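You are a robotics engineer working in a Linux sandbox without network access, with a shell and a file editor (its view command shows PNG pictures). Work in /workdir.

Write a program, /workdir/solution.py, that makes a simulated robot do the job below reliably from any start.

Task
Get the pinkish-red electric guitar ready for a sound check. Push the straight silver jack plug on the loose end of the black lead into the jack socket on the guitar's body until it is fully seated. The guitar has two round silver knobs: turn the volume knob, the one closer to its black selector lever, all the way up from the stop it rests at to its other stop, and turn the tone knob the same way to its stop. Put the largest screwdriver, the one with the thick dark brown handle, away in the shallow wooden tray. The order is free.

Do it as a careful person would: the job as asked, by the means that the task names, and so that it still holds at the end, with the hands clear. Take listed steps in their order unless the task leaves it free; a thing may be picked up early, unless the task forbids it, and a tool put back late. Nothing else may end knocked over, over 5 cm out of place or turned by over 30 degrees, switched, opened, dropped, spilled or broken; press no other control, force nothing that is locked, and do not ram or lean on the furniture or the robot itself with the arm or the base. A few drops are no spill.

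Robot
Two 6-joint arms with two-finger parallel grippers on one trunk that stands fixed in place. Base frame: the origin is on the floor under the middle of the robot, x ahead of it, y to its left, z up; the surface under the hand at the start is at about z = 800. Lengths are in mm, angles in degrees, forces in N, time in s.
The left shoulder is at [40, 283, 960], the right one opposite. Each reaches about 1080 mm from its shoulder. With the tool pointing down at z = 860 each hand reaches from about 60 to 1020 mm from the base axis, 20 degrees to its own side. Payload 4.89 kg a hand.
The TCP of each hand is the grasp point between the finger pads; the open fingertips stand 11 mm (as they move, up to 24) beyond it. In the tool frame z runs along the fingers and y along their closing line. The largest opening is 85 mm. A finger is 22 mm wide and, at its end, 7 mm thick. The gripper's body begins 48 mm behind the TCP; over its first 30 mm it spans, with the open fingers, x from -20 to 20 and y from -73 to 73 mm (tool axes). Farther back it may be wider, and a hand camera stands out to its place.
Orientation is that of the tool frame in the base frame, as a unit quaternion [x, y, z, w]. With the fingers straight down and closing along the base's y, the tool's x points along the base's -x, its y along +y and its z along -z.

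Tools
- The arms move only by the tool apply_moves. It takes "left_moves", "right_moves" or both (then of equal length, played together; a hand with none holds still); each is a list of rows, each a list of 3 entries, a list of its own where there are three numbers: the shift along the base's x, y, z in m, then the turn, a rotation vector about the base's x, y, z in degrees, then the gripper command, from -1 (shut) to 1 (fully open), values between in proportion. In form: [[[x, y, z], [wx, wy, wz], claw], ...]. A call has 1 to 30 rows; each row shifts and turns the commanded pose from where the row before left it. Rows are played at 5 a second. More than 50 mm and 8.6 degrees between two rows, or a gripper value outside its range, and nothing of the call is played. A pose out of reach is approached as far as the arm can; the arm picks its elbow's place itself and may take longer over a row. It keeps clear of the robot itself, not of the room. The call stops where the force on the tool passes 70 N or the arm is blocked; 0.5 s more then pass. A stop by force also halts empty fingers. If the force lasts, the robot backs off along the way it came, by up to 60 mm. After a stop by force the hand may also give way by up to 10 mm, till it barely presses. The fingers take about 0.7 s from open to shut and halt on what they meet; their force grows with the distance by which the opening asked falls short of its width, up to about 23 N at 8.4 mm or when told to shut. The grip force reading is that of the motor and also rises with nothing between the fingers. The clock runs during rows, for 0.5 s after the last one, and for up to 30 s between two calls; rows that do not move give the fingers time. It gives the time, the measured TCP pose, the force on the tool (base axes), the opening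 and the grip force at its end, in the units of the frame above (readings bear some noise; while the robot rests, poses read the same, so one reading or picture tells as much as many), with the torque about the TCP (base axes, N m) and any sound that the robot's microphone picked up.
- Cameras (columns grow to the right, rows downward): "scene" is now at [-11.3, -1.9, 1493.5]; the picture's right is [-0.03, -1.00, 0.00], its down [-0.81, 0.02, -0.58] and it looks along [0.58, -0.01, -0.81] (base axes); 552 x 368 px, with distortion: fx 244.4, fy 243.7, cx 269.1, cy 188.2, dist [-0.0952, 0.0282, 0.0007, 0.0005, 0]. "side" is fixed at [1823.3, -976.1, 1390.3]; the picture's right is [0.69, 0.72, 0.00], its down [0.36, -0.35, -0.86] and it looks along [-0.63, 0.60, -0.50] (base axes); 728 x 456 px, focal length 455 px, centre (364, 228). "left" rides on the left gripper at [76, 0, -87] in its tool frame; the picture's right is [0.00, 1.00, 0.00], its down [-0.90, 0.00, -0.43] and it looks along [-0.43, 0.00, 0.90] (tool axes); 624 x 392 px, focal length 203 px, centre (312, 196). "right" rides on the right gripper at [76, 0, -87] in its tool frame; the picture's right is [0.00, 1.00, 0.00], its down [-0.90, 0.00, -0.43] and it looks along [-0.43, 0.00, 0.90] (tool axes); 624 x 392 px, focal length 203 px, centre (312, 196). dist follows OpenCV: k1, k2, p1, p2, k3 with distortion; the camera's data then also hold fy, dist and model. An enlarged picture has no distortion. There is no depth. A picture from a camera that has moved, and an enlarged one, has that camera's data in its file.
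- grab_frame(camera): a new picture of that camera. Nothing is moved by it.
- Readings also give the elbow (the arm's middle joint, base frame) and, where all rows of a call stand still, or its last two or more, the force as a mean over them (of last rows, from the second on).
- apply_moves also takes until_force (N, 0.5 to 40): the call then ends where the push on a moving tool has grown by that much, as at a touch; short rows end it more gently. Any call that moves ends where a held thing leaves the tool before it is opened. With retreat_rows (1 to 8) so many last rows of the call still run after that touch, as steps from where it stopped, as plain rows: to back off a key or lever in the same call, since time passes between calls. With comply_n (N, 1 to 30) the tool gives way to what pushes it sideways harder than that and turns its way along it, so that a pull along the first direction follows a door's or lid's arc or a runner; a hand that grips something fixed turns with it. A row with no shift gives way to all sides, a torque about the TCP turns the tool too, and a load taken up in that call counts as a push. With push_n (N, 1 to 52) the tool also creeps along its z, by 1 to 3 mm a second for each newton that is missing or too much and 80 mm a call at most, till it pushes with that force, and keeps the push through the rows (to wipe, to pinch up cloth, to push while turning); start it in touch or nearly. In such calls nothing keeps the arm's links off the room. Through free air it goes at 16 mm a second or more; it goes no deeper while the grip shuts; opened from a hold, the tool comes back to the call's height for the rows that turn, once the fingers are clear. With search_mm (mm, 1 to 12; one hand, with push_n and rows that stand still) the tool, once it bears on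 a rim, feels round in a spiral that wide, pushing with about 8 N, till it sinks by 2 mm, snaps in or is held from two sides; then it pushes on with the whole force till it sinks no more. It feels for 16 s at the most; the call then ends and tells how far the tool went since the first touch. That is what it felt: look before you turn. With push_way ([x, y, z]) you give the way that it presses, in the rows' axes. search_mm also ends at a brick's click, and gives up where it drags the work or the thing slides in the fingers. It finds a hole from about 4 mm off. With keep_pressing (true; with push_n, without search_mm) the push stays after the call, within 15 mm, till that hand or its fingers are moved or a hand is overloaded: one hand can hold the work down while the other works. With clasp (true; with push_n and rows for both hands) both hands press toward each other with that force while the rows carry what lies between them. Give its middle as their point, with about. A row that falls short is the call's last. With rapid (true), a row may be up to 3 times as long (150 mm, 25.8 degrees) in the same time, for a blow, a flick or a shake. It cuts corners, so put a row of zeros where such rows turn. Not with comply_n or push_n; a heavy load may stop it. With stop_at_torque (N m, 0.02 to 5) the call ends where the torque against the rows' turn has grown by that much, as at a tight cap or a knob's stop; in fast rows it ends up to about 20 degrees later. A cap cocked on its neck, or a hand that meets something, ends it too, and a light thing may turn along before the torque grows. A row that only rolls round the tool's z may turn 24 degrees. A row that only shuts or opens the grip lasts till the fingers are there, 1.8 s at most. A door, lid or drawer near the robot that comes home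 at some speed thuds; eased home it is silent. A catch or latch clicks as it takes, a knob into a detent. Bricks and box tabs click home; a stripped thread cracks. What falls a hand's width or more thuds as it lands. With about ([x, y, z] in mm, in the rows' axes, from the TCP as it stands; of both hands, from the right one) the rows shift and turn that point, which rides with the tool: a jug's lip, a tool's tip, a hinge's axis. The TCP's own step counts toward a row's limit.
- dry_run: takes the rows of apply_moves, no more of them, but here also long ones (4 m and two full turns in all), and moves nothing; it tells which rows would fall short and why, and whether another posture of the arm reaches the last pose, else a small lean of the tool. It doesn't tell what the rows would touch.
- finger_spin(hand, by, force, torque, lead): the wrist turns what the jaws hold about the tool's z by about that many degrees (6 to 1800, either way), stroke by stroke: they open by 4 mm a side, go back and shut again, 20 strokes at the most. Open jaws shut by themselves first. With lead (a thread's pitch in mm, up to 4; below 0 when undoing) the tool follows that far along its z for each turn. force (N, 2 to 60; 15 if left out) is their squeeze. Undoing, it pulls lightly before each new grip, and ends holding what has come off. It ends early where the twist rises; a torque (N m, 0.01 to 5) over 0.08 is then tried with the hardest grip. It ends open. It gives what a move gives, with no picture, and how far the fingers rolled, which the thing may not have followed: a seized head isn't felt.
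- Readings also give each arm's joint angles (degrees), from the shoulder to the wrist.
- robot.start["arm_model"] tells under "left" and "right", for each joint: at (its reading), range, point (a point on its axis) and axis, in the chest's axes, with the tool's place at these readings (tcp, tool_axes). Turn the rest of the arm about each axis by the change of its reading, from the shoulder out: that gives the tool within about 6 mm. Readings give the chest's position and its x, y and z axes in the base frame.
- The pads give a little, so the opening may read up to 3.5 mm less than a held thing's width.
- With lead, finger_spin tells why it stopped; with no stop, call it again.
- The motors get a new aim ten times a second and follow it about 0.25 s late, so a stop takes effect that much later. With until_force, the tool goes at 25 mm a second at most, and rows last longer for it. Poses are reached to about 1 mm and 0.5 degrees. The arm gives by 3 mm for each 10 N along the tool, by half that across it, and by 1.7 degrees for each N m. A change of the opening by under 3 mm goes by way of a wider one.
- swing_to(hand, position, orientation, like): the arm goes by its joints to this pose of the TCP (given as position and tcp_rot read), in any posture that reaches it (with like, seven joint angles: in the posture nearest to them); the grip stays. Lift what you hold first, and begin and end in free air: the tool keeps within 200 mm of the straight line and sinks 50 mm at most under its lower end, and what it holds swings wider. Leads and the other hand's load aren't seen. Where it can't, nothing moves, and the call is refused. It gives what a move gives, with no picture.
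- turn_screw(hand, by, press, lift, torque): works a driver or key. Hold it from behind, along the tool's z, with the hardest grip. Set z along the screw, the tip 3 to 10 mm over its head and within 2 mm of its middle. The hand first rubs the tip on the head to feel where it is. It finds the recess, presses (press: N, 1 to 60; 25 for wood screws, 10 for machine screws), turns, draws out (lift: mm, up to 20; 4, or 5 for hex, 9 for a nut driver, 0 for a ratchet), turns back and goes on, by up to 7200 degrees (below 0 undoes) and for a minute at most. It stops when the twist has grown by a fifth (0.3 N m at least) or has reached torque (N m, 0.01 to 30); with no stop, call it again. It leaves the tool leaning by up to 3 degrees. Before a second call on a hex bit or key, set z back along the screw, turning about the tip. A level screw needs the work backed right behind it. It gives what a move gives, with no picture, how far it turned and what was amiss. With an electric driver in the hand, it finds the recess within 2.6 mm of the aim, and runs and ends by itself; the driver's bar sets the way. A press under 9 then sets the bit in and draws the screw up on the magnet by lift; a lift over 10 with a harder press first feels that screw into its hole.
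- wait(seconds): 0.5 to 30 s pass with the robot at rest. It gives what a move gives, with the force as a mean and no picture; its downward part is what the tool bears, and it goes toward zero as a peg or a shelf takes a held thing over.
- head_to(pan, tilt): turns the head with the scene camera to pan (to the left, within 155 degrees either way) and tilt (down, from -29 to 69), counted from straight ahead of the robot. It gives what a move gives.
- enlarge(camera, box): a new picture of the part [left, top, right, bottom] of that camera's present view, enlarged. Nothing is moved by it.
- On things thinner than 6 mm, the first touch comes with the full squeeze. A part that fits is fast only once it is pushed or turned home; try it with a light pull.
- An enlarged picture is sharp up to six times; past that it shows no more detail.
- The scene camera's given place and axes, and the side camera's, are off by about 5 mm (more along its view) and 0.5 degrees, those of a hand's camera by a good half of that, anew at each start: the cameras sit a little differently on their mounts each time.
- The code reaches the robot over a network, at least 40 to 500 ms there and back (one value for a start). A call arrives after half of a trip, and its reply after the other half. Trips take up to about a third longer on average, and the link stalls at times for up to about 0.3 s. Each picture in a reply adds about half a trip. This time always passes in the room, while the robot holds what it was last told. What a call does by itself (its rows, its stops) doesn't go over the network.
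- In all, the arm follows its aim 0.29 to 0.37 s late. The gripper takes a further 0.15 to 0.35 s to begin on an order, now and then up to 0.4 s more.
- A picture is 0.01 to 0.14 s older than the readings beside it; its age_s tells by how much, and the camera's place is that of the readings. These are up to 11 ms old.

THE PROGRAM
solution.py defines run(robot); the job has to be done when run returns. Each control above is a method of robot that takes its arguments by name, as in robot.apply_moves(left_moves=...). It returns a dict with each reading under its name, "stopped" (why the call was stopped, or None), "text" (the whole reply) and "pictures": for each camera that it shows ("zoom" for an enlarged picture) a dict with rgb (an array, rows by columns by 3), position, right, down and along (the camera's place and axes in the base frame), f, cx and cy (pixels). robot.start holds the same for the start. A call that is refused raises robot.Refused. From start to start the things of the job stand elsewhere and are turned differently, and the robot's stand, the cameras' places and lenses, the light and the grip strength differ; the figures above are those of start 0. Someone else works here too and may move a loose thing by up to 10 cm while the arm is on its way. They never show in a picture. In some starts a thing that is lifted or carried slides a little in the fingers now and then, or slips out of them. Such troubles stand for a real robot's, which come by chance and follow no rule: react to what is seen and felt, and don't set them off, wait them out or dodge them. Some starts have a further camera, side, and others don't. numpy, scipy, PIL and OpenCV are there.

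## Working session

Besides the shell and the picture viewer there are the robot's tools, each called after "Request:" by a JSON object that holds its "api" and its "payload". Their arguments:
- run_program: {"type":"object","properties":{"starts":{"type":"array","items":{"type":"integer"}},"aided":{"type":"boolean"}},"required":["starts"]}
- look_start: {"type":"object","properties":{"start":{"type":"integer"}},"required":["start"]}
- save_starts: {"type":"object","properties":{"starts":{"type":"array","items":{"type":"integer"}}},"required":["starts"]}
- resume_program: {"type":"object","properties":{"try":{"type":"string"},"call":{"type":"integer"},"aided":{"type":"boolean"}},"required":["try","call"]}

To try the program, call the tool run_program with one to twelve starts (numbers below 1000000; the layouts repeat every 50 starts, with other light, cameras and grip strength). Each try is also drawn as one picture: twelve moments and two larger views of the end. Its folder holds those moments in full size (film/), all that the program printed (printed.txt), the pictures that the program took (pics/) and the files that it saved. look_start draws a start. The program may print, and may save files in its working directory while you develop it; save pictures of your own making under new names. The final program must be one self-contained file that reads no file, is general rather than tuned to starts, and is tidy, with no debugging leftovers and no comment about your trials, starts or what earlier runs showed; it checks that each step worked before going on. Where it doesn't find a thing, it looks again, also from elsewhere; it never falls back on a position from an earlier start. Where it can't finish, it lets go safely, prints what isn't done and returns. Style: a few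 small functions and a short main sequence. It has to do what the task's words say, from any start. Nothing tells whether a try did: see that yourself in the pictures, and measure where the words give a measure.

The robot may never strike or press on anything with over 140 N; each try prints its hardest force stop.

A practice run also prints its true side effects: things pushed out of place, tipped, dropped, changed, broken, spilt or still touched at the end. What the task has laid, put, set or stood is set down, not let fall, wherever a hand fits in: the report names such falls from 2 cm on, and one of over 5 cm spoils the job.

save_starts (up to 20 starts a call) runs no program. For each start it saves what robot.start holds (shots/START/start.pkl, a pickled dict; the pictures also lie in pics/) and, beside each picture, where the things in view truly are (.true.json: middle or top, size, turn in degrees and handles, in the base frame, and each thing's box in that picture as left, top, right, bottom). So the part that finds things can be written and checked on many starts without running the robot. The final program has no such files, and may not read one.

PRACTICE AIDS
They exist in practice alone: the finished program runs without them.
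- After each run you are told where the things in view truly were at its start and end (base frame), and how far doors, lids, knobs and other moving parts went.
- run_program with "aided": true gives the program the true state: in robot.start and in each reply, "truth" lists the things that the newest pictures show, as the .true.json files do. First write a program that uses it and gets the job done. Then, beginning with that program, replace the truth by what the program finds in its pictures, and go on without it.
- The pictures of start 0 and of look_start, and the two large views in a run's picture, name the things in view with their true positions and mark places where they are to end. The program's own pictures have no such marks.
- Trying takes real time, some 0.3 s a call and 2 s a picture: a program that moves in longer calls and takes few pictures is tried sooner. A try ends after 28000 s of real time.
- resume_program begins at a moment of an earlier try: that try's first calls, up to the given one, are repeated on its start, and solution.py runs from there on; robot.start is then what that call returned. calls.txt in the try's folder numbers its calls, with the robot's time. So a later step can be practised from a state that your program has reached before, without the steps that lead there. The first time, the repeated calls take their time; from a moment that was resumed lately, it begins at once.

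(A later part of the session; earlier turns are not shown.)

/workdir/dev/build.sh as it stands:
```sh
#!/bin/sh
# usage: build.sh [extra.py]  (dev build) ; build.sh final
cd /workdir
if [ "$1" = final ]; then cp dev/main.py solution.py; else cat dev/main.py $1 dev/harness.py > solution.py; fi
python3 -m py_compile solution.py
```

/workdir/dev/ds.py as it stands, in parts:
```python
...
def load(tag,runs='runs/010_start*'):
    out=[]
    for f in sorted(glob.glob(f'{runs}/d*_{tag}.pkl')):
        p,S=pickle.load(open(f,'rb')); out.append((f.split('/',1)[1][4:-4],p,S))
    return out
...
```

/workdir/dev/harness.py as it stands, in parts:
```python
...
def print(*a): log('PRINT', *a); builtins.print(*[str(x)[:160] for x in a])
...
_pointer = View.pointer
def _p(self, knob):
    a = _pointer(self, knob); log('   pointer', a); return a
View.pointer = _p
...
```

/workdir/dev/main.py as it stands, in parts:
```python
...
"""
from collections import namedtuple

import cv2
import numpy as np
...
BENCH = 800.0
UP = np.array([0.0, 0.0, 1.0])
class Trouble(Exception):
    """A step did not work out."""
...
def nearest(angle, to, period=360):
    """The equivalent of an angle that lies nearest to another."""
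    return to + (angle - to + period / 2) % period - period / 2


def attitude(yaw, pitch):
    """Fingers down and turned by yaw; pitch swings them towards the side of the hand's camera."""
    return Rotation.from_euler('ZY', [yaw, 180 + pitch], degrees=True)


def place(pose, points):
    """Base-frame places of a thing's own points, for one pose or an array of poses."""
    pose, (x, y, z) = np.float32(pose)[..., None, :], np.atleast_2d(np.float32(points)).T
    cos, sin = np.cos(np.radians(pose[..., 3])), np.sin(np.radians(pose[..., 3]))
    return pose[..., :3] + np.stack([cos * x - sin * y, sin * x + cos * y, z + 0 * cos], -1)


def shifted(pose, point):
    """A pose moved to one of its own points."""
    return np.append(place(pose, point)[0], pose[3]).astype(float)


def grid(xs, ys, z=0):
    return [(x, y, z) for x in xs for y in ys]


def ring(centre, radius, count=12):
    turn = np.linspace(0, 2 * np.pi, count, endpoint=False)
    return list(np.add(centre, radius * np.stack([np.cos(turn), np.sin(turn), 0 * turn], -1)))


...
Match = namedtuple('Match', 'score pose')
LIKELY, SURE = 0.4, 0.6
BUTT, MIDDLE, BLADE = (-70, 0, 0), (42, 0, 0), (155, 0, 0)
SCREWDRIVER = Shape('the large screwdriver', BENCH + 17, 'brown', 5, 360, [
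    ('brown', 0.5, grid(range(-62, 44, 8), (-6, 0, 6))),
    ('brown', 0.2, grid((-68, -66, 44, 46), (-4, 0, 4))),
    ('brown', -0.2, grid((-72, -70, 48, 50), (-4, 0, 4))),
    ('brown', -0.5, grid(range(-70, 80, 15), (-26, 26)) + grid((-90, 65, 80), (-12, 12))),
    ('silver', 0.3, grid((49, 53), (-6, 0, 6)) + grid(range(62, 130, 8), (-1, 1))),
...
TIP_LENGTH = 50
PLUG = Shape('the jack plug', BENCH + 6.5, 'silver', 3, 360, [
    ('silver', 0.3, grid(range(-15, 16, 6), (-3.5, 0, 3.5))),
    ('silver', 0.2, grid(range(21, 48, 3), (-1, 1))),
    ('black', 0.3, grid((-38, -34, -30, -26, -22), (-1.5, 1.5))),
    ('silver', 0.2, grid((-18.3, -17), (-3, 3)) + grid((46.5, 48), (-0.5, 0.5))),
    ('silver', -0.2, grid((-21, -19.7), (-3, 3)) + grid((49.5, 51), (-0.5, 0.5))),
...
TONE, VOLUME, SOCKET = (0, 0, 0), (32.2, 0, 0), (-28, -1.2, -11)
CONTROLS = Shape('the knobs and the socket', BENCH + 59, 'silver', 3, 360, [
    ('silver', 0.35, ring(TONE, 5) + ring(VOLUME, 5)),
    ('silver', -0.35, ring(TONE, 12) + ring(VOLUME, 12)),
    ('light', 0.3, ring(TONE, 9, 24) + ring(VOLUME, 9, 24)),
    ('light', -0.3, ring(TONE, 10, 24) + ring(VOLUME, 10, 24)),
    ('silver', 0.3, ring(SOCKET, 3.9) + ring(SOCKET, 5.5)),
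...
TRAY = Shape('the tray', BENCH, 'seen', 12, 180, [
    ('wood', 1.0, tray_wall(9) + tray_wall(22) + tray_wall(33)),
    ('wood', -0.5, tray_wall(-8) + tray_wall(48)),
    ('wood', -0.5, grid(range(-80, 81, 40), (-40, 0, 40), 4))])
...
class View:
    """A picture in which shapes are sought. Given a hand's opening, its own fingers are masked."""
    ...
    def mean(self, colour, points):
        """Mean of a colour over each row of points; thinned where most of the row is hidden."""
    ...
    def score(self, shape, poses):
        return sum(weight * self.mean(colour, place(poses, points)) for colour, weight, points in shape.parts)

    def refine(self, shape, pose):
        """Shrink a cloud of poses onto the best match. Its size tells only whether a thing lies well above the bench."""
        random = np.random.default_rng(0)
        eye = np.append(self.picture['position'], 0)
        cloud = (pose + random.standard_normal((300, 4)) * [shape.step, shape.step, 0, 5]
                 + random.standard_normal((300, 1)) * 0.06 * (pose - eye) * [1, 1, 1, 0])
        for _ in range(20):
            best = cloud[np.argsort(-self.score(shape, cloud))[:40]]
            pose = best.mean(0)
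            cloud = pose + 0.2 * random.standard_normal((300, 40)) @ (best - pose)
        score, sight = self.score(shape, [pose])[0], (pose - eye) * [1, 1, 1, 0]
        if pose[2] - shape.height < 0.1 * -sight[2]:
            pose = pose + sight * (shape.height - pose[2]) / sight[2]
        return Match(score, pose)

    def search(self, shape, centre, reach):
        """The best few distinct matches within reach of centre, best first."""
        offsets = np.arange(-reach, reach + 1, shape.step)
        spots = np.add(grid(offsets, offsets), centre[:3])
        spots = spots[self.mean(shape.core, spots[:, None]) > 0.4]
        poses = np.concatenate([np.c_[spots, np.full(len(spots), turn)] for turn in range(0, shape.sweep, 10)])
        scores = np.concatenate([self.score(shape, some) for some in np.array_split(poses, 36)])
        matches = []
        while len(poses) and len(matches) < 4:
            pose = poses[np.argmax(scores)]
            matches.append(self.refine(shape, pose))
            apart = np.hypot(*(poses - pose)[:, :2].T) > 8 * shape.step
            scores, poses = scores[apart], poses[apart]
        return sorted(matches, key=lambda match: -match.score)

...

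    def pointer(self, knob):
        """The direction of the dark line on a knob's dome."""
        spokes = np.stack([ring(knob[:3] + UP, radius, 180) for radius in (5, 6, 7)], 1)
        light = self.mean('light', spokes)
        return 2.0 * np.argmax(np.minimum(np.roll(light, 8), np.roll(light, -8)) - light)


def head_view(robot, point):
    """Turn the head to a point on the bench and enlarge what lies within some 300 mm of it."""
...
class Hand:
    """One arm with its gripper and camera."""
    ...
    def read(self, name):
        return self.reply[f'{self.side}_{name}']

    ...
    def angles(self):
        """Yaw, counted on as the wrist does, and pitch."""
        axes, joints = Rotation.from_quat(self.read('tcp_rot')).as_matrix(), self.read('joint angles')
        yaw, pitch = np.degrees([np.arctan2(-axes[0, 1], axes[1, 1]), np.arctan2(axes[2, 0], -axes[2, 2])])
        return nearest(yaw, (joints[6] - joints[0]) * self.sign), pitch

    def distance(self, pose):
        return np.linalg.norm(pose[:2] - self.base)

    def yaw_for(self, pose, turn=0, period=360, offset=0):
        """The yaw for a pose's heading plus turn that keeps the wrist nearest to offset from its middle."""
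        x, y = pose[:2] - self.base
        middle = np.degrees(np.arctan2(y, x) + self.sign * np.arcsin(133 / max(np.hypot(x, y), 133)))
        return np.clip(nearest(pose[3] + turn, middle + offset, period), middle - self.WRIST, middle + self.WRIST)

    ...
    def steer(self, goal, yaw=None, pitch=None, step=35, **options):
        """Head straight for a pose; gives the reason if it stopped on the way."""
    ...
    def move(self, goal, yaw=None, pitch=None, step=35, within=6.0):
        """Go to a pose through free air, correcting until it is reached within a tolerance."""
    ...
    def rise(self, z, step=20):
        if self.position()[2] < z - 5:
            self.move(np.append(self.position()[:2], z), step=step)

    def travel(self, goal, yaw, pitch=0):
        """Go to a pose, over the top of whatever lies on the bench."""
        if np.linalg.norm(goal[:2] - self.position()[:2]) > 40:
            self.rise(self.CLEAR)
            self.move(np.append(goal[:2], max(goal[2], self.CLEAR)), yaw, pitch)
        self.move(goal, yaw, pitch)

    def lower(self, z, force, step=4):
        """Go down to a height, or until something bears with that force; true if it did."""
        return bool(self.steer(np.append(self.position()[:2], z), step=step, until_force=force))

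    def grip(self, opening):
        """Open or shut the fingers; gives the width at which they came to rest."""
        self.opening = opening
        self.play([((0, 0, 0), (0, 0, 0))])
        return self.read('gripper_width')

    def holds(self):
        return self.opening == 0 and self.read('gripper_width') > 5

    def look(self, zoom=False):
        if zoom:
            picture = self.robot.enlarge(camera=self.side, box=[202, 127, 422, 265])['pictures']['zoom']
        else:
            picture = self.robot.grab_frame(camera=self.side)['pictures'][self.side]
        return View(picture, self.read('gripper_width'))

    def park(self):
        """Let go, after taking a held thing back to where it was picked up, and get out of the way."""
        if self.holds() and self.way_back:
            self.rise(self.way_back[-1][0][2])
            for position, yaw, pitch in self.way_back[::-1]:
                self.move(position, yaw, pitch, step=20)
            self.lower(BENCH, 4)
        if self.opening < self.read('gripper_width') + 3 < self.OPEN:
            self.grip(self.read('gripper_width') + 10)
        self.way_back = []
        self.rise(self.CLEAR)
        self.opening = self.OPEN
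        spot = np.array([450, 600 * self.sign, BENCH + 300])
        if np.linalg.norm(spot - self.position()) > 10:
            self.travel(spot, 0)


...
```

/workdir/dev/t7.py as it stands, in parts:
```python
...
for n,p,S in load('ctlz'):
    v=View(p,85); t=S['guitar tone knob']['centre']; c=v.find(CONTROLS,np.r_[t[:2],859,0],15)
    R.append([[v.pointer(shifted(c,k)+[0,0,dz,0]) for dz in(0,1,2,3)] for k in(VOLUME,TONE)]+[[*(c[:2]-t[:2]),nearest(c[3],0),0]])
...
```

View /workdir/dev/m.png

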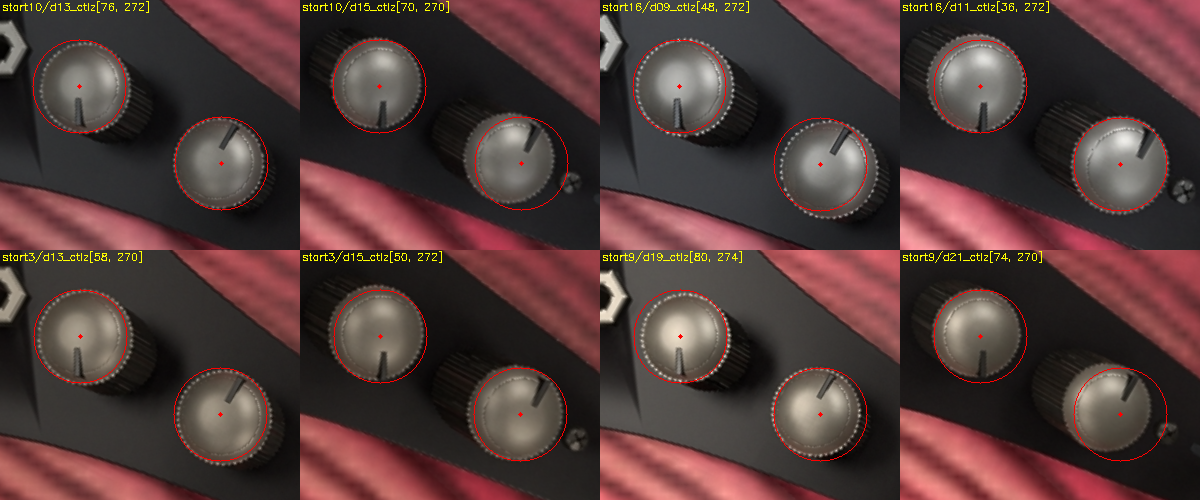

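```bash
cd /workdir; cp dev/main.py dev/main_v1.py; python3 - <<'E'
s=open('dev/main.py').read()
def rep(a,b,cnt=1):
    global s
    assert s.count(a)==cnt,(a,s.count(a))
    s=s.replace(a,b)
rep('''        """Shrink a cloud of poses onto the best match. Its size tells only whether a thing lies well above the bench."""
''','''        """Shrink a cloud of poses onto the best match."""
''')
rep('''        score, sight = self.score(shape, [pose])[0], (pose - eye) * [1, 1, 1, 0]
        if pose[2] - shape.height < 0.1 * -sight[2]:
            pose = pose + sight * (shape.height - pose[2]) / sight[2]
        return Match(score, pose)
''','''        return pose

    def settle(self, shape, pose):
        """Slide a pose along the line of sight to its usual height, unless it clearly lies on top of something."""
        sight = np.append(pose[:3] - self.picture['position'], 0)
        if pose[2] - shape.height > 0.1 * -sight[2]:
            return pose
        return pose + sight * (shape.height - pose[2]) / sight[2]
''')
rep('''            matches.append(self.refine(shape, pose))
''','''            fit = self.refine(shape, pose)
            matches.append(Match(self.score(shape, [fit])[0], self.settle(shape, fit)))
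''')
rep('''    def pointer(self, knob):
        """The direction of the dark line on a knob's dome."""
        spokes = np.stack([ring(knob[:3] + UP, radius, 180) for radius in (5, 6, 7)], 1)
        light = self.mean('light', spokes)
''','''    def pointer(self, controls, knob):
        """The direction of the dark line on a knob's dome, counted from the row of controls."""
        fit = self.refine(CONTROLS, controls)
        spokes = np.stack([place(fit, ring(knob + 2.7 * UP, radius, 180)) for radius in (5, 6, 7)], 1)
        light = self.mean('light', spokes)
''')
i=s.index('    def park(self):')
s=s[:i]+'''    def let_go(self):
        """Open the fingers, after taking a held thing back to where it can be laid down."""
        way_back, self.way_back = self.way_back, []
        if self.holds():
            for position, yaw, pitch in way_back[::-1]:
                self.rise(position[2])
                self.move(position, yaw, pitch, step=20)
            self.lower(BENCH, 4)
        if self.opening < self.read('gripper_width') - 2:
            self.grip(self.read('gripper_width') + 12)

    def park(self):
        """Let go and get out of the way."""
        self.let_go()
        self.rise(self.CLEAR)
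        self.opening = self.OPEN
        spot = np.array([450, 600 * self.sign, BENCH + 300])
        if np.linalg.norm(spot - self.position()) > 10:
            self.travel(spot, 0)


# ---------------------------------------------------------------- finding things

class Rig:
    """The two hands, the head's latest views of the bench, and what is known about the knobs."""

    def __init__(self, robot):
        self.robot, self.hands, self.views = robot, [Hand(robot, 'right'), Hand(robot, 'left')], []
        self.volume_rest, self.knob_way = None, CLOCKWISE

    def park(self, but=None):
        for hand in self.hands:
            if hand is not but:
                hand.park()

    def survey(self):
        self.park()
        self.views = [(centre, head_view(self.robot, centre)) for centre in grid((480, 850), (-400, 0, 400), BENCH)]

    def nearest_hand(self, pose):
        return min(self.hands, key=lambda hand: hand.distance(pose))

    def sightings(self, shape):
        """Likely poses of a thing: as the head saw them, then as the hands see them from above."""
        matches = [match for (x, y, _), view in self.views for match in view.search(shape, (x, y, shape.height), 260)]
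        for match in sorted(matches, key=lambda match: -match.score)[:4]:
            if match.score > LIKELY:
                yield match.pose
        for hand in self.hands:
            for x, y, _ in grid((480, 680, 850), (150 * hand.sign, 480 * hand.sign)):
                self.park(but=hand)
                hand.travel(np.array([x, y, BENCH + 280]), 0)
                for match in hand.look().search(shape, (x, y, shape.height), 240)[:1]:
                    if match.score > SURE:
                        yield match.pose

    def find(self, shape, hand=None, **options):
        """A hand (the nearest, unless given) that now stands above a thing, and the thing's pose."""
        for guess in self.sightings(shape):
            finder = hand or self.nearest_hand(guess)
            if finder.distance(guess) < finder.REACH + 60:
                self.park(but=finder)
                with suppress(Trouble):
                    return finder, home_in(finder, shape, guess, **options)
        raise Trouble(f'{shape.name} cannot be found within reach')


def home_in(hand, shape, pose, turn=0, heights=(160, 80)):
    """Measure a thing with the hand's camera, from ever closer above it."""
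    hand.opening = hand.OPEN
    for height in heights:
        hand.travel(pose[:3] + height * UP, hand.yaw_for(pose, turn, shape.sweep))
        pose = hand.look().find(shape, pose)
    return pose


def still_there(hand, shape, pose):
    """A last look from between the open fingers."""
    if np.linalg.norm(hand.look().find(shape, pose, 12)[:2] - pose[:2]) > 12:
        raise Trouble(f'{shape.name} has been moved')


def still_held(hand, shape):
    if not hand.holds():
        raise Trouble(f'{shape.name} has slipped out')


# ---------------------------------------------------------------- the screwdriver

CARRY = BENCH + 100


def pick_screwdriver(hand, pose):
    yaw = hand.yaw_for(pose)
    hand.opening = 47
    hand.move(pose[:3] + 50 * UP, yaw, 0, within=1.5)
    still_there(hand, SCREWDRIVER, pose)
    if hand.lower(BENCH + 28, 4, step=5):
        hand.move(hand.position() + 2 * UP)
    if not 28 < hand.grip(0) < 38:
        raise Trouble('the fingers did not close on the handle')
    hand.way_back = [(hand.position() + 72 * UP, yaw, 0)]
    hand.move(*hand.way_back[0], step=15)
    still_held(hand, SCREWDRIVER)


def carry(hand, pose):
    """Take the held screwdriver to above a pose."""
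    goal = np.append(pose[:2], max(CARRY, hand.position()[2] - 30))
    hand.move(goal, hand.yaw_for(pose), 0, step=25, within=2)
    still_held(hand, SCREWDRIVER)


def set_down(hand):
    hand.lower(BENCH + 15, 4, step=5)
    still_held(hand, SCREWDRIVER)
    if hand.position()[2] > BENCH + 50:
        raise Trouble('the screwdriver did not come to lie flat')
    hand.grip(47)
    hand.rise(BENCH + 200)


def clearing(view, hand, heading):
    """A pose for the screwdriver on bare cloth that both hands reach."""
    wish = np.array([500, 100 * hand.sign, BENCH, heading])
    changes = np.array([(x, y, 0, turn) for x, y, _ in grid(range(-100, 101, 20), range(-140, 141, 20))
                        for turn in range(-90, 91, 15)])
    bare = view.mean('cloth', place(wish + changes, grid(range(-110, 196, 15), range(-60, 61, 15))))
    return wish + changes[np.argmax(bare - 1e-4 * np.linalg.norm(changes, axis=1))]


def berth(hand, tray):
    """Where the screwdriver lies in the middle of the tray, its blade away from the arm."""
    return shifted(np.append(tray[:3], hand.yaw_for(tray, period=180)), np.negative(MIDDLE))


def lies_in(screwdriver, tray):
    ends = place(screwdriver, [BUTT, BLADE]) - tray[:3]
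    return np.all(np.abs(place([0, 0, 0, -tray[3]], ends))[:, :2] < [131, 91])


def stow_screwdriver(rig):
    rig.survey()
    tray = next(rig.sightings(TRAY), None)
    if tray is None:
        raise Trouble('the tray cannot be found')
    hand, screwdriver = rig.find(SCREWDRIVER)
    pick_screwdriver(hand, screwdriver)
    if np.linalg.norm((screwdriver - tray)[:2]) > 250 or hand.distance(tray) > hand.REACH:
        stop = clearing(rig.views[1][1], hand, screwdriver[3])
        carry(hand, stop)
        hand.way_back = [(hand.position(), *hand.angles())]
        if hand.distance(tray) > hand.REACH:
            set_down(hand)
            hand.park()
            hand = rig.nearest_hand(tray)
            pick_screwdriver(hand, home_in(hand, SCREWDRIVER, stop + [0, 0, 17, 0]))
    for _ in range(2):
        carry(hand, berth(hand, tray))
        tray = hand.look().find(TRAY, tray)
    carry(hand, berth(hand, tray))
    set_down(hand)
    view = hand.look()
    if not lies_in(view.find(SCREWDRIVER, berth(hand, tray) + [0, 0, 21, 0]), view.find(TRAY, tray)):
        raise Trouble('the screwdriver does not lie within the tray')


# ---------------------------------------------------------------- the knobs

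CLOCKWISE, LONG_STROKE, SHORT_STROKE = -1, 160, 30


def controls_view(hand, controls, yaw):
    hand.opening = hand.OPEN
    hand.move(controls[:3] + 80 * UP, yaw, 0)
    view = hand.look(zoom=True)
    return view, view.find(CONTROLS, controls, 30)


def measure_controls(rig, hand=None):
    """The mean of two opposite views is free of the error in the camera's mounting."""
    hand, controls = rig.find(CONTROLS, hand, heights=(160,))
    first, second = (controls_view(hand, controls, hand.yaw_for(controls, 0, 180, offset))[1] for offset in (-90, 90))
    if np.linalg.norm((second - first)[:2]) > 14 or abs(nearest(second[3] - first[3], 0)) > 5:
        raise Trouble('two views of the controls disagree')
    second[3] = nearest(second[3], first[3])
    return hand, (first + second) / 2


def read_pointer(hand, controls, knob, yaw):
    view, seen = controls_view(hand, controls, yaw)
    if np.linalg.norm((seen - controls)[:2]) > 7:
        raise Trouble('the guitar has been moved')
    return view.pointer(seen, knob)


def stroke(hand, centre, yaw, turn):
    """Turn a lightly held knob by an angle, or until its stop is felt."""
    hand.opening = 30
    hand.move(centre[:3] + 35 * UP, yaw, 0, within=1.5)
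    if hand.lower(centre[2] + 17, 4, step=3):
        raise Trouble('the fingers did not get round the knob')
    hand.move(centre[:3] + 17 * UP, yaw, 0, within=1.2)
    if not 17 < hand.grip(14) < 21:
        raise Trouble('the fingers did not close on the knob')
    hand.steer(centre[:3] + 17 * UP, yaw + turn, 0, stop_at_torque=0.1)
    hand.grip(24)
    hand.rise(centre[2] + 45)


def turn_to_stop(hand, controls, knob, way, turn=LONG_STROKE):
    """Turn a knob until its pointer no longer follows; gives where that then points."""
    yaw = hand.yaw_for(controls, 0, 180, -85 * way)
    pointer = read_pointer(hand, controls, knob, yaw)
    for _ in range(8):
        stroke(hand, shifted(controls, knob), yaw, way * turn)
        before, pointer = pointer, read_pointer(hand, controls, knob, yaw)
        went = nearest(way * (pointer - before), 80)
        if abs(went) < 7:
            return pointer
        turn = SHORT_STROKE if went < turn - 8 else LONG_STROKE
    raise Trouble('a knob does not come to a stop')


def turn_knobs(rig):
    rig.survey()
    hand, controls = measure_controls(rig)
    if rig.volume_rest is None:
        rig.volume_rest = read_pointer(hand, controls, VOLUME, hand.angles()[0])
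    if abs(nearest(turn_to_stop(hand, controls, VOLUME, rig.knob_way) - rig.volume_rest, 0)) < 20:
        rig.knob_way *= -1
        raise Trouble('the volume knob does not leave its stop that way')
    turn_to_stop(hand, controls, TONE, rig.knob_way)
    # The fingers sweep close past the neighbouring knob, so make sure of the first one again.
    turn_to_stop(hand, controls, VOLUME, rig.knob_way, SHORT_STROKE)


# ---------------------------------------------------------------- the plug

PITCH = 45
PINCH = np.array([-6.4, 0, 18.6])   # where the barrel sits between the fingers, in the tool frame
BOOT = (-9.2, 0, 76)                # from the socket: the TCP when holding the standing plug by its rubber boot
SEATED = 59                         # the TCP's greatest height over the socket once the plug is home
# Aims round the socket. The lead's pull leans the tip back towards the hand, so they lie mostly ahead.
AIMS = [(2.3, 0), (5.3, 0), (-0.7, 0), (2.3, 2.4), (2.3, -2.4), (8.3, 0)]


def pinch_at(point, yaw, pitch):
    return point[:3] - attitude(yaw, pitch).apply(PINCH)


def pick_plug(hand, plug):
    """Pinch the barrel at a slant, so that the opposite slant stands the plug upright."""
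    yaw = hand.yaw_for(plug, 180)
    grasp = pinch_at(plug, yaw, PITCH)
    hand.opening = 30
    hand.move(grasp + 60 * UP, yaw, PITCH)
    hand.move(grasp + 22 * UP, yaw, PITCH, within=1.5)
    still_there(hand, PLUG, plug)
    hand.lower(BENCH + 15, 3)
    if not 11.5 < hand.grip(0) < 14.5:
        raise Trouble('the fingers did not close on the barrel')
    hand.way_back = [(hand.position() + 60 * UP, yaw, PITCH), (hand.position() + 190 * UP, yaw, 0)]
    for position, yaw, pitch in hand.way_back:
        hand.move(position, yaw, pitch, step=18)
        still_held(hand, PLUG)


def probe(hand, aim, yaw):
    """Lower the plug gently onto a point; true if its tip sinks in there."""
    touch = pinch_at(aim + TIP_LENGTH * UP, yaw, -PITCH)
    hand.move(touch + 8 * UP, yaw, -PITCH, step=20, within=1.2)
    still_held(hand, PLUG)
    for force, least_depth in ((5, 7), (8, 12)):
        bears = hand.steer(touch - 26 * UP, yaw, -PITCH, step=1.5, until_force=force, comply_n=1.5)
        if not bears or touch[2] - hand.position()[2] < least_depth:
            hand.rise(touch[2] + 10, step=8)
            return False
    return True


def enter_socket(hand, socket):
    yaw = socket[3]
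    hand.move(pinch_at(socket[:3] + 160 * UP, yaw, -PITCH), yaw, -PITCH, step=20)
    still_held(hand, PLUG)
    if not any(probe(hand, place(socket, (*aim, 0))[0], yaw) for aim in AIMS):
        raise Trouble('the plug does not find the socket')
    hand.way_back = []


def push_home(hand, socket, force):
    """Take the standing plug by its boot and push down on the barrel's shoulder; true if it is home."""
    hand.grip(21)
    hand.move(place(socket, BOOT)[0], socket[3], -PITCH, step=10, within=1.5)
    if not 7 < hand.grip(0) < 11.5:
        raise Trouble('the plug does not stand in the socket')
    bears = hand.lower(socket[2] + 48, force, step=3)
    return bears and hand.position()[2] < socket[2] + SEATED and hand.read('gripper_width') < 12


def plug_in(rig):
    rig.survey()
    hand, plug = rig.find(PLUG, turn=180, heights=(160,))
    socket = shifted(measure_controls(rig, hand)[1], SOCKET)
    socket[3] = hand.yaw_for(socket, 30)
    pick_plug(hand, home_in(hand, PLUG, plug, turn=180))
    enter_socket(hand, socket)
    seated = any(push_home(hand, socket, force) for force in (26, 32, 38))
    hand.grip(25)
    hand.move(hand.position() - attitude(socket[3], -PITCH).apply([0, 0, 60]))
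    if not seated:
        raise Trouble('the plug does not go fully home')


# ---------------------------------------------------------------- the job

STEPS = {'putting the screwdriver away': stow_screwdriver, 'turning the knobs up': turn_knobs,
         'plugging the lead in': plug_in, 'clearing the hands': Rig.park}


def attempt(name, rig):
    """Try a step until it has worked; each try begins by letting go and looking afresh."""
    for _ in range(8):
        try:
            STEPS[name](rig)
            return True
        except (Trouble, rig.robot.Refused) as trouble:
            print(f'While {name}: {trouble}')
    return False


def run(robot):
    rig = Rig(robot)
    undone = [name for name in STEPS if not attempt(name, rig)]
    print('Not done: ' + ', '.join(undone) if undone else 'Ready for the sound check.')
'''
rep('from collections import namedtuple\n','from collections import namedtuple\nfrom contextlib import suppress\n')
open('dev/main.py','w').write(s)
h=open('dev/harness.py').read()
h=h.replace("def _p(self, knob):\n    a = _pointer(self, knob)","def _p(self, *k):\n    a = _pointer(self, *k)")
open('dev/harness.py','w').write(h)
E
cat > dev/t8.py <<'E'
import sys; sys.path.insert(0,'dev')
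from ds import load
from main import *
R=[]
for n,p,S in load('ctlz'):
    v=View(p,85); t=S['guitar tone knob']['centre']; c=v.find(CONTROLS,np.r_[t[:2],859,0],15)
    R.append([v.pointer(c,k) for k in(VOLUME,TONE)])
print(np.array(R).T)
E
python3 dev/t8.py; dev/build.sh
```

```text
[[ 88.  90.  90.  90.  92.  92.  90.  92.  88.  92.  88.  92.  90.  92.
   90.  90.  88.  90.  90.  90.  88.  92.  88.  86.]
 [300. 300. 300. 302. 300. 300. 300. 300. 300. 298. 302. 300. 300. 300.
  300. 300. 302. 300. 300. 300. 300. 300. 302. 302.]]
```

Request:
{"api": "run_program", "payload": {"starts": [50,57,59,54,68,20], "aided": true}}

```text
start 50: the program ran to its end; ended at 1385 s after 674 calls; force stops 0; side effects: none; picture: runs/014_start50/film.png
truly, at the start (base frame, mm): straight jack plug middle [652.0, -350.0, 806.0], turned -90.0 degrees; electric guitar middle [1166.0, -148.0, 829.0], turned -30.0 degrees; guitar volume knob middle [798.0, -49.0, 853.0], turned to 0.0 degrees (shut 0.0, open 300.0); guitar tone knob middle [770.0, -33.0, 853.0], turned to 150.0 degrees (shut 0.0, open 300.0); large screwdriver middle [920.0, -268.0, 817.0], turned 24.0 degrees; parts tray top [485.0, 155.0, 804.0], turned 3.0 degrees; hex key middle [535.0, 120.0, 806.0], turned 7.0 degrees; parts tray middle [485.0, 155.0, 820.0], turned 3.0 degrees; narrow slotted bit middle [762.0, -448.0, 807.0], turned -107.0 degrees; small cross-head bit middle [776.0, -453.0, 807.0], turned -107.0 degrees; bit case clasp middle [824.0, -348.0, 815.0], turned to -0.0 degrees (shut 90.0, open 0.0); bit case lid middle [811.0, -391.0, 805.0], turned to 0.0 degrees (shut 180.0, open 0.0); wide slotted bit middle [790.0, -457.0, 807.0], turned -107.0 degrees;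 bit case middle [790.0, -459.0, 809.0], turned -107.0 degrees; large cross-head bit middle [805.0, -462.0, 807.0], turned -107.0 degrees; hex bit middle [819.0, -466.0, 807.0], turned -107.0 degrees
truly, at the end (base frame, mm): straight jack plug middle [745.0, -21.0, 866.0], turned -68.0 degrees; electric guitar middle [1166.0, -148.0, 829.0], turned -30.0 degrees; guitar volume knob middle [798.0, -49.0, 853.0], turned to 298.1 degrees (shut 0.0, open 300.0); guitar tone knob middle [770.0, -33.0, 853.0], turned to 294.5 degrees (shut 0.0, open 300.0); large screwdriver middle [487.0, 153.0, 821.0], turned 94.0 degrees; parts tray top [485.0, 155.0, 804.0], turned 3.0 degrees; sanding block middle [730.0, 710.0, 815.0], turned -10.0 degrees; ash test board middle [790.0, 570.0, 821.0], turned 0.0 degrees; volume pot on its jig middle [770.0, -720.0, 816.0], turned -90.0 degrees
truly, parts that move: guitar volume knob turns from 0 (shut) to 300 (open) degrees: 0 at the start, 0 to 298.4 on the way, 298.1 at the end; guitar tone knob turns from 0 (shut) to 300 (open) degrees: 150 at the start, 150 to 300 on the way, 294.5 at the end; bit case clasp turns from 90 (shut) to 0 (open) degrees: -0 at the start, -0 to -0 on the way, -0 at the end; bit case lid turns from 180 (shut) to 0 (open) degrees: 0 at the start, 0 to 0 on the way, 0 at the end; diagonal pliers handle turns from 0 (shut) to -24 (open) degrees: 0 at the start, 0 to 0 on the way, 0 at the end; tuner key slides from 0 (shut) to 2 (open) mm: -0 at the start, -0 to -0 on the way, -0 at the end; pickup selector switch turns from -28 (shut) to 28 (open) degrees: -28 at the start, -28 to -28 on the way, -28 at the end; neck pickup slides from -3 (shut) to 2 (open) mm: -0 at the start, -0 to -0 on the way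, -0 at the end
While plugging the lead in: the plug does not stand in the socket
While plugging the lead in: the jack plug cannot be found within reach
While plugging the lead in: the jack plug cannot be found within reach
While plugging the lead in: the jack plug cannot be found within reach
While plugging the lead in: the jack plug cannot be found within reach
While plugging the lead in: the jack plug cannot be found within reach
While plugging the lead in: the jack plug cannot be found within reach
While plugging the lead in: the jack plug cannot be found within reach
Not done: plugging the lead in

start 57: the program ran to its end; ended at 1354 s after 671 calls; force stops 0; side effects: none; picture: runs/014_start57/film.png
truly, at the start (base frame, mm): straight jack plug middle [552.0, -400.0, 806.0], turned -90.0 degrees; electric guitar middle [1066.0, -198.0, 829.0], turned -30.0 degrees; guitar volume knob middle [698.0, -99.0, 853.0], turned to 0.0 degrees (shut 0.0, open 300.0); guitar tone knob middle [670.0, -83.0, 853.0], turned to 150.0 degrees (shut 0.0, open 300.0); large screwdriver middle [820.0, -318.0, 817.0], turned 24.0 degrees; parts tray top [435.0, 107.0, 804.0], turned 180.0 degrees; parts tray middle [435.0, 107.0, 820.0], turned 180.0 degrees; narrow slotted bit middle [662.0, -498.0, 807.0], turned -107.0 degrees; hex key middle [387.0, 145.0, 806.0], turned -177.0 degrees; small cross-head bit middle [676.0, -503.0, 807.0], turned -107.0 degrees; wide slotted bit middle [690.0, -507.0, 807.0], turned -107.0 degrees; bit case middle [690.0, -509.0, 809.0], turned -107.0 degrees; pickup selector switch middle [727.0, -113.0, 858.0], turned to -28.0 degrees (shut -28.0, open 28.0); bit case clasp middle [724.0, -398.0, 815.0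], turned to -0.0 degrees (shut 90.0, open 0.0); bit case lid middle [711.0, -441.0, 805.0], turned to 0.0 degrees (shut 180.0, open 0.0); large cross-head bit middle [705.0, -511.0, 807.0], turned -107.0 degrees
truly, at the end (base frame, mm): straight jack plug middle [645.0, -71.0, 864.0], turned -72.0 degrees; electric guitar middle [1066.0, -198.0, 829.0], turned -30.0 degrees; guitar volume knob middle [697.0, -99.0, 853.0], turned to 295.1 degrees (shut 0.0, open 300.0); guitar tone knob middle [670.0, -83.0, 853.0], turned to 294.3 degrees (shut 0.0, open 300.0); large screwdriver middle [434.0, 103.0, 821.0], turned 90.0 degrees; parts tray top [435.0, 107.0, 804.0], turned 180.0 degrees; sanding block middle [630.0, 660.0, 815.0], turned -10.0 degrees; ash test board middle [690.0, 520.0, 821.0], turned 0.0 degrees; narrow slotted bit middle [662.0, -498.0, 807.0], turned -107.0 degrees; small cross-head bit middle [676.0, -503.0, 807.0], turned -107.0 degrees; bit case middle [690.0, -509.0, 809.0], turned -107.0 degrees; wide slotted bit middle [690.0, -507.0, 807.0], turned -107.0 degrees; large cross-head bit middle [705.0, -511.0, 807.0], turned -107.0 degrees; volume pot on its jig middle [670.0, -770.0, 816.0], turned -90.0 degrees; hex bit middle [719.0, -516.0, 807.0], turned -107.0 degrees; yellow felt pad middle [720.0, 740.0, 823.0], turned -90.0 degrees
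truly, parts that move: guitar volume knob turns from 0 (shut) to 300 (open) degrees: 0 at the start, 0 to 295.3 on the way, 295.1 at the end; guitar tone knob turns from 0 (shut) to 300 (open) degrees: 150 at the start, 150 to 294.5 on the way, 294.3 at the end; pickup selector switch turns from -28 (shut) to 28 (open) degrees: -28 at the start, -28 to -28 on the way, -28 at the end; bit case clasp turns from 90 (shut) to 0 (open) degrees: -0 at the start, -0 to -0 on the way, -0 at the end; bit case lid turns from 180 (shut) to 0 (open) degrees: 0 at the start, 0 to 0 on the way, 0 at the end; diagonal pliers handle turns from 0 (shut) to -24 (open) degrees: 0 at the start, 0 to 0 on the way, 0 at the end; tuner key slides from 0 (shut) to 2 (open) mm: -0 at the start, -0 to -0 on the way, -0 at the end; neck pickup slides from -3 (shut) to 2 (open) mm: -0 at the start, -0 to -0 on the way, -0 at the end
While plugging the lead in: the plug does not stand in the socket
While plugging the lead in: the jack plug cannot be found within reach
While plugging the lead in: the jack plug cannot be found within reach
While plugging the lead in: the jack plug cannot be found within reach
While plugging the lead in: the jack plug cannot be found within reach
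While plugging the lead in: the jack plug cannot be found within reach
While plugging the lead in: the jack plug cannot be found within reach
While plugging the lead in: the jack plug cannot be found within reach
Not done: plugging the lead in

start 59: the program ran to its end; ended at 1517 s after 697 calls; force stops 0; side effects: none; picture: runs/014_start59/film.png
truly, at the start (base frame, mm): straight jack plug middle [602.0, -300.0, 806.0], turned -90.0 degrees; electric guitar middle [1116.0, -98.0, 829.0], turned -30.0 degrees; guitar volume knob middle [748.0, 1.0, 853.0], turned to 0.0 degrees (shut 0.0, open 300.0); guitar tone knob middle [720.0, 17.0, 853.0], turned to 150.0 degrees (shut 0.0, open 300.0); large screwdriver middle [870.0, -218.0, 817.0], turned 24.0 degrees; parts tray top [577.0, 416.0, 804.0], turned -93.0 degrees; hex key middle [536.0, 370.0, 806.0], turned -90.0 degrees; parts tray middle [577.0, 416.0, 820.0], turned -93.0 degrees; narrow slotted bit middle [712.0, -398.0, 807.0], turned -107.0 degrees; small cross-head bit middle [726.0, -403.0, 807.0], turned -107.0 degrees; bit case clasp middle [774.0, -298.0, 815.0], turned to -0.0 degrees (shut 90.0, open 0.0); bit case lid middle [761.0, -341.0, 805.0], turned to 0.0 degrees (shut 180.0, open 0.0); wide slotted bit middle [741.0, -407.0, 807.0], turned -107.0 degrees; bit case middle [740.0, -409.0, 809.0], turned -107.0 degrees; large cross-head bit middle [755.0, -411.0, 807.0], turned -107.0 degrees
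truly, at the end (base frame, mm): straight jack plug middle [695.0, 29.0, 865.0], turned -68.0 degrees; electric guitar middle [1116.0, -98.0, 829.0], turned -30.0 degrees; guitar volume knob middle [748.0, 1.0, 853.0], turned to 295.5 degrees (shut 0.0, open 300.0); guitar tone knob middle [720.0, 17.0, 853.0], turned to 294.3 degrees (shut 0.0, open 300.0); large screwdriver middle [570.0, 418.0, 821.0], turned -1.0 degrees; parts tray top [577.0, 416.0, 804.0], turned -93.0 degrees; parts tray middle [577.0, 416.0, 820.0], turned -93.0 degrees; hex key middle [536.0, 370.0, 806.0], turned -90.0 degrees; sanding block middle [680.0, 760.0, 815.0], turned -10.0 degrees; volume pot on its jig middle [720.0, -670.0, 816.0], turned -90.0 degrees; ash test board middle [740.0, 620.0, 821.0], turned 0.0 degrees; pickup spring middle [699.0, 392.0, 806.0], turned -21.0 degrees; narrow slotted bit middle [712.0, -398.0, 807.0], turned -107.0 degrees; pickup spring middle [686.0, 358.0, 806.0], turned -49.0 degrees
truly, parts that move: guitar volume knob turns from 0 (shut) to 300 (open) degrees: 0 at the start, 0 to 298.2 on the way, 295.5 at the end; guitar tone knob turns from 0 (shut) to 300 (open) degrees: 150 at the start, 139.7 to 299.6 on the way, 294.3 at the end; bit case clasp turns from 90 (shut) to 0 (open) degrees: -0 at the start, -0 to -0 on the way, -0 at the end; bit case lid turns from 180 (shut) to 0 (open) degrees: 0 at the start, 0 to 0 on the way, 0 at the end; diagonal pliers handle turns from 0 (shut) to -24 (open) degrees: 0 at the start, 0 to 0 on the way, 0 at the end; tuner key slides from 0 (shut) to 2 (open) mm: -0 at the start, -0 to -0 on the way, -0 at the end; pickup selector switch turns from -28 (shut) to 28 (open) degrees: -28 at the start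, -28 to -28 on the way, -28 at the end; neck pickup slides from -3 (shut) to 2 (open) mm: -0 at the start, -0 to -0 on the way, -0 at the end
While plugging the lead in: the plug does not stand in the socket
While plugging the lead in: the jack plug cannot be found within reach
While plugging the lead in: the jack plug cannot be found within reach
While plugging the lead in: the jack plug cannot be found within reach
While plugging the lead in: the jack plug cannot be found within reach
While plugging the lead in: the jack plug cannot be found within reach
While plugging the lead in: the jack plug cannot be found within reach
While plugging the lead in: the jack plug cannot be found within reach
Not done: plugging the lead in

start 54: the program ran to its end; ended at 1525 s after 714 calls; force stops 0; side effects: none; picture: runs/014_start54/film.png
truly, at the start (base frame, mm): straight jack plug middle [602.0, -350.0, 806.0], turned -90.0 degrees; electric guitar middle [1116.0, -148.0, 829.0], turned -30.0 degrees; guitar volume knob middle [748.0, -49.0, 853.0], turned to 0.0 degrees (shut 0.0, open 300.0); guitar tone knob middle [720.0, -33.0, 853.0], turned to 150.0 degrees (shut 0.0, open 300.0); large screwdriver middle [870.0, -268.0, 817.0], turned 24.0 degrees; parts tray top [515.0, 379.0, 804.0], turned -93.0 degrees; bit case clasp middle [774.0, -348.0, 815.0], turned to -0.0 degrees (shut 90.0, open 0.0); bit case lid middle [761.0, -391.0, 805.0], turned to 0.0 degrees (shut 180.0, open 0.0); narrow slotted bit middle [712.0, -448.0, 807.0], turned -107.0 degrees; pickup selector switch middle [778.0, -63.0, 858.0], turned to -28.0 degrees (shut -28.0, open 28.0); small cross-head bit middle [726.0, -453.0, 807.0], turned -107.0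 degrees; wide slotted bit middle [740.0, -457.0, 807.0], turned -107.0 degrees; diagonal pliers middle [842.0, -328.0, 805.0], turned -131.0 degrees; bit case middle [740.0, -459.0, 809.0], turned -107.0 degrees; hex key middle [475.0, 333.0, 806.0], turned -90.0 degrees; large cross-head bit middle [755.0, -462.0, 807.0], turned -107.0 degrees
truly, at the end (base frame, mm): straight jack plug middle [695.0, -22.0, 861.0], turned -66.0 degrees; electric guitar middle [1116.0, -148.0, 829.0], turned -30.0 degrees; guitar volume knob middle [747.0, -49.0, 853.0], turned to 294.7 degrees (shut 0.0, open 300.0); guitar tone knob middle [720.0, -34.0, 853.0], turned to 293.6 degrees (shut 0.0, open 300.0); large screwdriver middle [512.0, 377.0, 821.0], turned -2.0 degrees; parts tray top [515.0, 379.0, 804.0], turned -93.0 degrees; parts tray middle [515.0, 379.0, 820.0], turned -93.0 degrees; sanding block middle [680.0, 710.0, 815.0], turned -10.0 degrees; ash test board middle [740.0, 570.0, 821.0], turned 0.0 degrees; hex key middle [475.0, 333.0, 806.0], turned -90.0 degrees; volume pot on its jig middle [720.0, -720.0, 816.0], turned -90.0 degrees; narrow slotted bit middle [712.0, -448.0, 807.0], turned -107.0 degrees; pickup spring middle [637.0, 356.0, 806.0], turned -21.0 degrees; small cross-head bit middle [726.0, -453.0, 807.0], turned -107.0 degrees; bit case middle [740.0, -459.0, 809.0], turned -107.0 degrees; wide slotted bit middle [741.0, -457.0, 807.0], turned -107.0 degrees
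truly, parts that move: guitar volume knob turns from 0 (shut) to 300 (open) degrees: 0 at the start, 0 to 295.3 on the way, 294.7 at the end; guitar tone knob turns from 0 (shut) to 300 (open) degrees: 150 at the start, 150 to 294.4 on the way, 293.6 at the end; bit case clasp turns from 90 (shut) to 0 (open) degrees: -0 at the start, -0 to -0 on the way, -0 at the end; bit case lid turns from 180 (shut) to 0 (open) degrees: 0 at the start, 0 to 0 on the way, 0 at the end; pickup selector switch turns from -28 (shut) to 28 (open) degrees: -28 at the start, -28 to -28 on the way, -28 at the end; diagonal pliers handle turns from 0 (shut) to -24 (open) degrees: 0 at the start, 0 to 0 on the way, 0 at the end; tuner key slides from 0 (shut) to 2 (open) mm: -0 at the start, -0 to -0 on the way, -0 at the end; neck pickup slides from -3 (shut) to 2 (open) mm: -0 at the start, -0 to -0 on the way, -0 at the end
While plugging the lead in: the plug does not stand in the socket
While plugging the lead in: the jack plug cannot be found within reach
While plugging the lead in: the jack plug cannot be found within reach
While plugging the lead in: the jack plug cannot be found within reach
While plugging the lead in: the jack plug cannot be found within reach
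While plugging the lead in: the jack plug cannot be found within reach
While plugging the lead in: the jack plug cannot be found within reach
While plugging the lead in: the jack plug cannot be found within reach
Not done: plugging the lead in

start 68: the program ran to its end; ended at 1298 s after 662 calls; force stops 0; side effects: none; picture: runs/014_start68/film.png
truly, at the start (base frame, mm): straight jack plug middle [552.0, -300.0, 806.0], turned -90.0 degrees; electric guitar middle [1066.0, -98.0, 829.0], turned -30.0 degrees; guitar volume knob middle [698.0, 1.0, 853.0], turned to 0.0 degrees (shut 0.0, open 300.0); guitar tone knob middle [670.0, 17.0, 853.0], turned to 150.0 degrees (shut 0.0, open 300.0); large screwdriver middle [820.0, -218.0, 817.0], turned 24.0 degrees; parts tray top [418.0, 328.0, 804.0], turned 11.0 degrees; bit case clasp middle [724.0, -298.0, 815.0], turned to -0.0 degrees (shut 90.0, open 0.0); hex key middle [472.0, 300.0, 806.0], turned 14.0 degrees; pickup selector switch middle [728.0, -13.0, 858.0], turned to -28.0 degrees (shut -28.0, open 28.0); bit case lid middle [711.0, -341.0, 805.0], turned to 0.0 degrees (shut 180.0, open 0.0); parts tray middle [418.0, 328.0, 820.0], turned 11.0 degrees; narrow slotted bit middle [662.0, -398.0, 807.0], turned -107.0 degrees; small cross-head bit middle [676.0, -403.0, 807.0], turned -107.0 degrees; wide slotted bit middle [691.0, -407.0, 807.0], turned -107.0 degrees; bit case middle [690.0, -409.0, 809.0], turned -107.0 degrees; diagonal pliers middle [793.0, -278.0, 805.0], turned -131.0 degrees
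truly, at the end (base frame, mm): straight jack plug middle [645.0, 27.0, 864.0], turned -70.0 degrees; electric guitar middle [1066.0, -98.0, 829.0], turned -29.0 degrees; guitar volume knob middle [698.0, -1.0, 853.0], turned to 294.4 degrees (shut 0.0, open 300.0); guitar tone knob middle [670.0, 15.0, 853.0], turned to 294.2 degrees (shut 0.0, open 300.0); large screwdriver middle [417.0, 326.0, 821.0], turned 102.0 degrees; parts tray top [418.0, 328.0, 804.0], turned 11.0 degrees; ash test board middle [690.0, 620.0, 821.0], turned 0.0 degrees; volume pot on its jig middle [670.0, -670.0, 816.0], turned -90.0 degrees; sanding block middle [630.0, 760.0, 815.0], turned -10.0 degrees; parts tray middle [418.0, 328.0, 820.0], turned 11.0 degrees; hex key middle [472.0, 300.0, 806.0], turned 14.0 degrees; narrow slotted bit middle [662.0, -398.0, 807.0], turned -107.0 degrees; pick tin lid middle [760.0, -600.0, 813.0], turned -90.0 degrees; small cross-head bit middle [676.0, -403.0, 807.0], turned -107.0 degrees; bit case middle [690.0, -409.0, 809.0], turned -107.0 degrees; wide slotted bit middle [691.0, -407.0, 807.0], turned -107.0 degrees
truly, parts that move: guitar volume knob turns from 0 (shut) to 300 (open) degrees: 0 at the start, 0 to 294.4 on the way, 294.4 at the end; guitar tone knob turns from 0 (shut) to 300 (open) degrees: 150 at the start, 150 to 294.3 on the way, 294.2 at the end; bit case clasp turns from 90 (shut) to 0 (open) degrees: -0 at the start, -0 to -0 on the way, -0 at the end; pickup selector switch turns from -28 (shut) to 28 (open) degrees: -28 at the start, -28 to -28 on the way, -28 at the end; bit case lid turns from 180 (shut) to 0 (open) degrees: 0 at the start, 0 to 0 on the way, 0 at the end; diagonal pliers handle turns from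 0 (shut) to -24 (open) degrees: 0 at the start, 0 to 0 on the way, 0 at the end; tuner key slides from 0 (shut) to 2 (open) mm: -0 at the start, -0 to -0 on the way, -0 at the end; neck pickup slides from -3 (shut) to 2 (open) mm: -0 at the start, -0 to -0 on the way, -0 at the end
While plugging the lead in: the plug does not stand in the socket
While plugging the lead in: the jack plug cannot be found within reach
While plugging the lead in: the jack plug cannot be found within reach
While plugging the lead in: the jack plug cannot be found within reach
While plugging the lead in: the jack plug cannot be found within reach
While plugging the lead in: the jack plug cannot be found within reach
While plugging the lead in: the jack plug cannot be found within reach
While plugging the lead in: the jack plug cannot be found within reach
Not done: plugging the lead in

start 20: the program ran to its end; ended at 1308 s after 664 calls; force stops 0; side effects: none; picture: runs/014_start20/film.png
truly, at the start (base frame, mm): straight jack plug middle [552.0, -400.0, 806.0], turned -90.0 degrees; electric guitar middle [1066.0, -198.0, 829.0], turned -30.0 degrees; guitar volume knob middle [698.0, -99.0, 853.0], turned to 0.0 degrees (shut 0.0, open 300.0); guitar tone knob middle [670.0, -83.0, 853.0], turned to 150.0 degrees (shut 0.0, open 300.0); large screwdriver middle [820.0, -318.0, 817.0], turned 24.0 degrees; parts tray top [428.0, 52.0, 804.0], turned -2.0 degrees; narrow slotted bit middle [662.0, -498.0, 807.0], turned -107.0 degrees; small cross-head bit middle [676.0, -503.0, 807.0], turned -107.0 degrees; wide slotted bit middle [690.0, -507.0, 807.0], turned -107.0 degrees; bit case middle [690.0, -509.0, 809.0], turned -107.0 degrees; large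 cross-head bit middle [705.0, -511.0, 807.0], turned -107.0 degrees; hex bit middle [719.0, -516.0, 807.0], turned -107.0 degrees; bit case lid middle [711.0, -441.0, 805.0], turned to 0.0 degrees (shut 180.0, open 0.0); bit case clasp middle [724.0, -398.0, 815.0], turned to -0.0 degrees (shut 90.0, open 0.0); parts tray middle [428.0, 52.0, 820.0], turned -2.0 degrees; hex key middle [474.0, 12.0, 806.0], turned 1.0 degrees
truly, at the end (base frame, mm): straight jack plug middle [645.0, -72.0, 859.0], turned -67.0 degrees; electric guitar middle [1066.0, -198.0, 829.0], turned -30.0 degrees; guitar volume knob middle [697.0, -99.0, 853.0], turned to 294.0 degrees (shut 0.0, open 300.0); guitar tone knob middle [669.0, -83.0, 853.0], turned to 297.8 degrees (shut 0.0, open 300.0); large screwdriver middle [427.0, 50.0, 821.0], turned 90.0 degrees; parts tray top [428.0, 52.0, 804.0], turned -2.0 degrees; sanding block middle [630.0, 660.0, 815.0], turned -10.0 degrees; bit case middle [690.0, -509.0, 809.0], turned -107.0 degrees; large cross-head bit middle [705.0, -511.0, 807.0], turned -107.0 degrees; bit case lid middle [711.0, -441.0, 805.0], turned to 0.0 degrees (shut 180.0, open 0.0); hex bit middle [719.0, -516.0, 807.0], turned -107.0 degrees; ash test board middle [690.0, 520.0, 821.0], turned 0.0 degrees; bit case clasp middle [724.0, -398.0, 815.0], turned to -0.0 degrees (shut 90.0, open 0.0); yellow felt pad middle [720.0, 740.0, 823.0], turned -90.0 degrees; diagonal pliers middle [793.0, -378.0, 805.0], turned -131.0 degrees; volume pot on its jig middle [670.0, -770.0, 816.0], turned -90.0 degrees
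truly, parts that move: guitar volume knob turns from 0 (shut) to 300 (open) degrees: 0 at the start, 0 to 298.7 on the way, 294 at the end; guitar tone knob turns from 0 (shut) to 300 (open) degrees: 150 at the start, 150 to 297.8 on the way, 297.8 at the end; bit case lid turns from 180 (shut) to 0 (open) degrees: 0 at the start, 0 to 0 on the way, 0 at the end; bit case clasp turns from 90 (shut) to 0 (open) degrees: -0 at the start, -0 to -0 on the way, -0 at the end; diagonal pliers handle turns from 0 (shut) to -24 (open) degrees: 0 at the start, 0 to 0 on the way, 0 at the end; pickup selector switch turns from -28 (shut) to 28 (open) degrees: -28 at the start, -28 to -28 on the way, -28 at the end; tuner key slides from 0 (shut) to 2 (open) mm: -0 at the start, -0 to -0 on the way, -0 at the end; neck pickup slides from -3 (shut) to 2 (open) mm: -0 at the start, -0 to -0 on the way, -0 at the end
While plugging the lead in: stopped in row 3 (right hand): the held thing left the tool; the commanded pose is now the measured one
While plugging the lead in: the plug does not stand in the socket
While plugging the lead in: the jack plug cannot be found within reach
While plugging the lead in: the jack plug cannot be found within reach
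While plugging the lead in: the jack plug cannot be found within reach
While plugging the lead in: the jack plug cannot be found within reach
While plugging the lead in: the jack plug cannot be found within reach
While plugging the lead in: the right hand cannot reach [ 680. -150. 1080.]
While clearing the hands: the right hand cannot reach [ 450. -600. 1100.]
While clearing the hands: the right hand cannot reach [ 450. -600. 1100.]
While clearing the hands: the right hand cannot reach [ 450. -600. 1100.]
While clearing the hands: the right hand cannot reach [ 450. -600. 1100.]
While clearing the hands: the right hand cannot reach [ 450. -600. 1100.]
While clearing the hands: the right hand cannot reach [ 450. -600. 1100.]
While clearing the hands: the right hand cannot reach [ 450. -600. 1100.]
While clearing the hands: the right hand cannot reach [ 450. -600. 1100.]
Not done: plugging the lead in, clearing the hands
```

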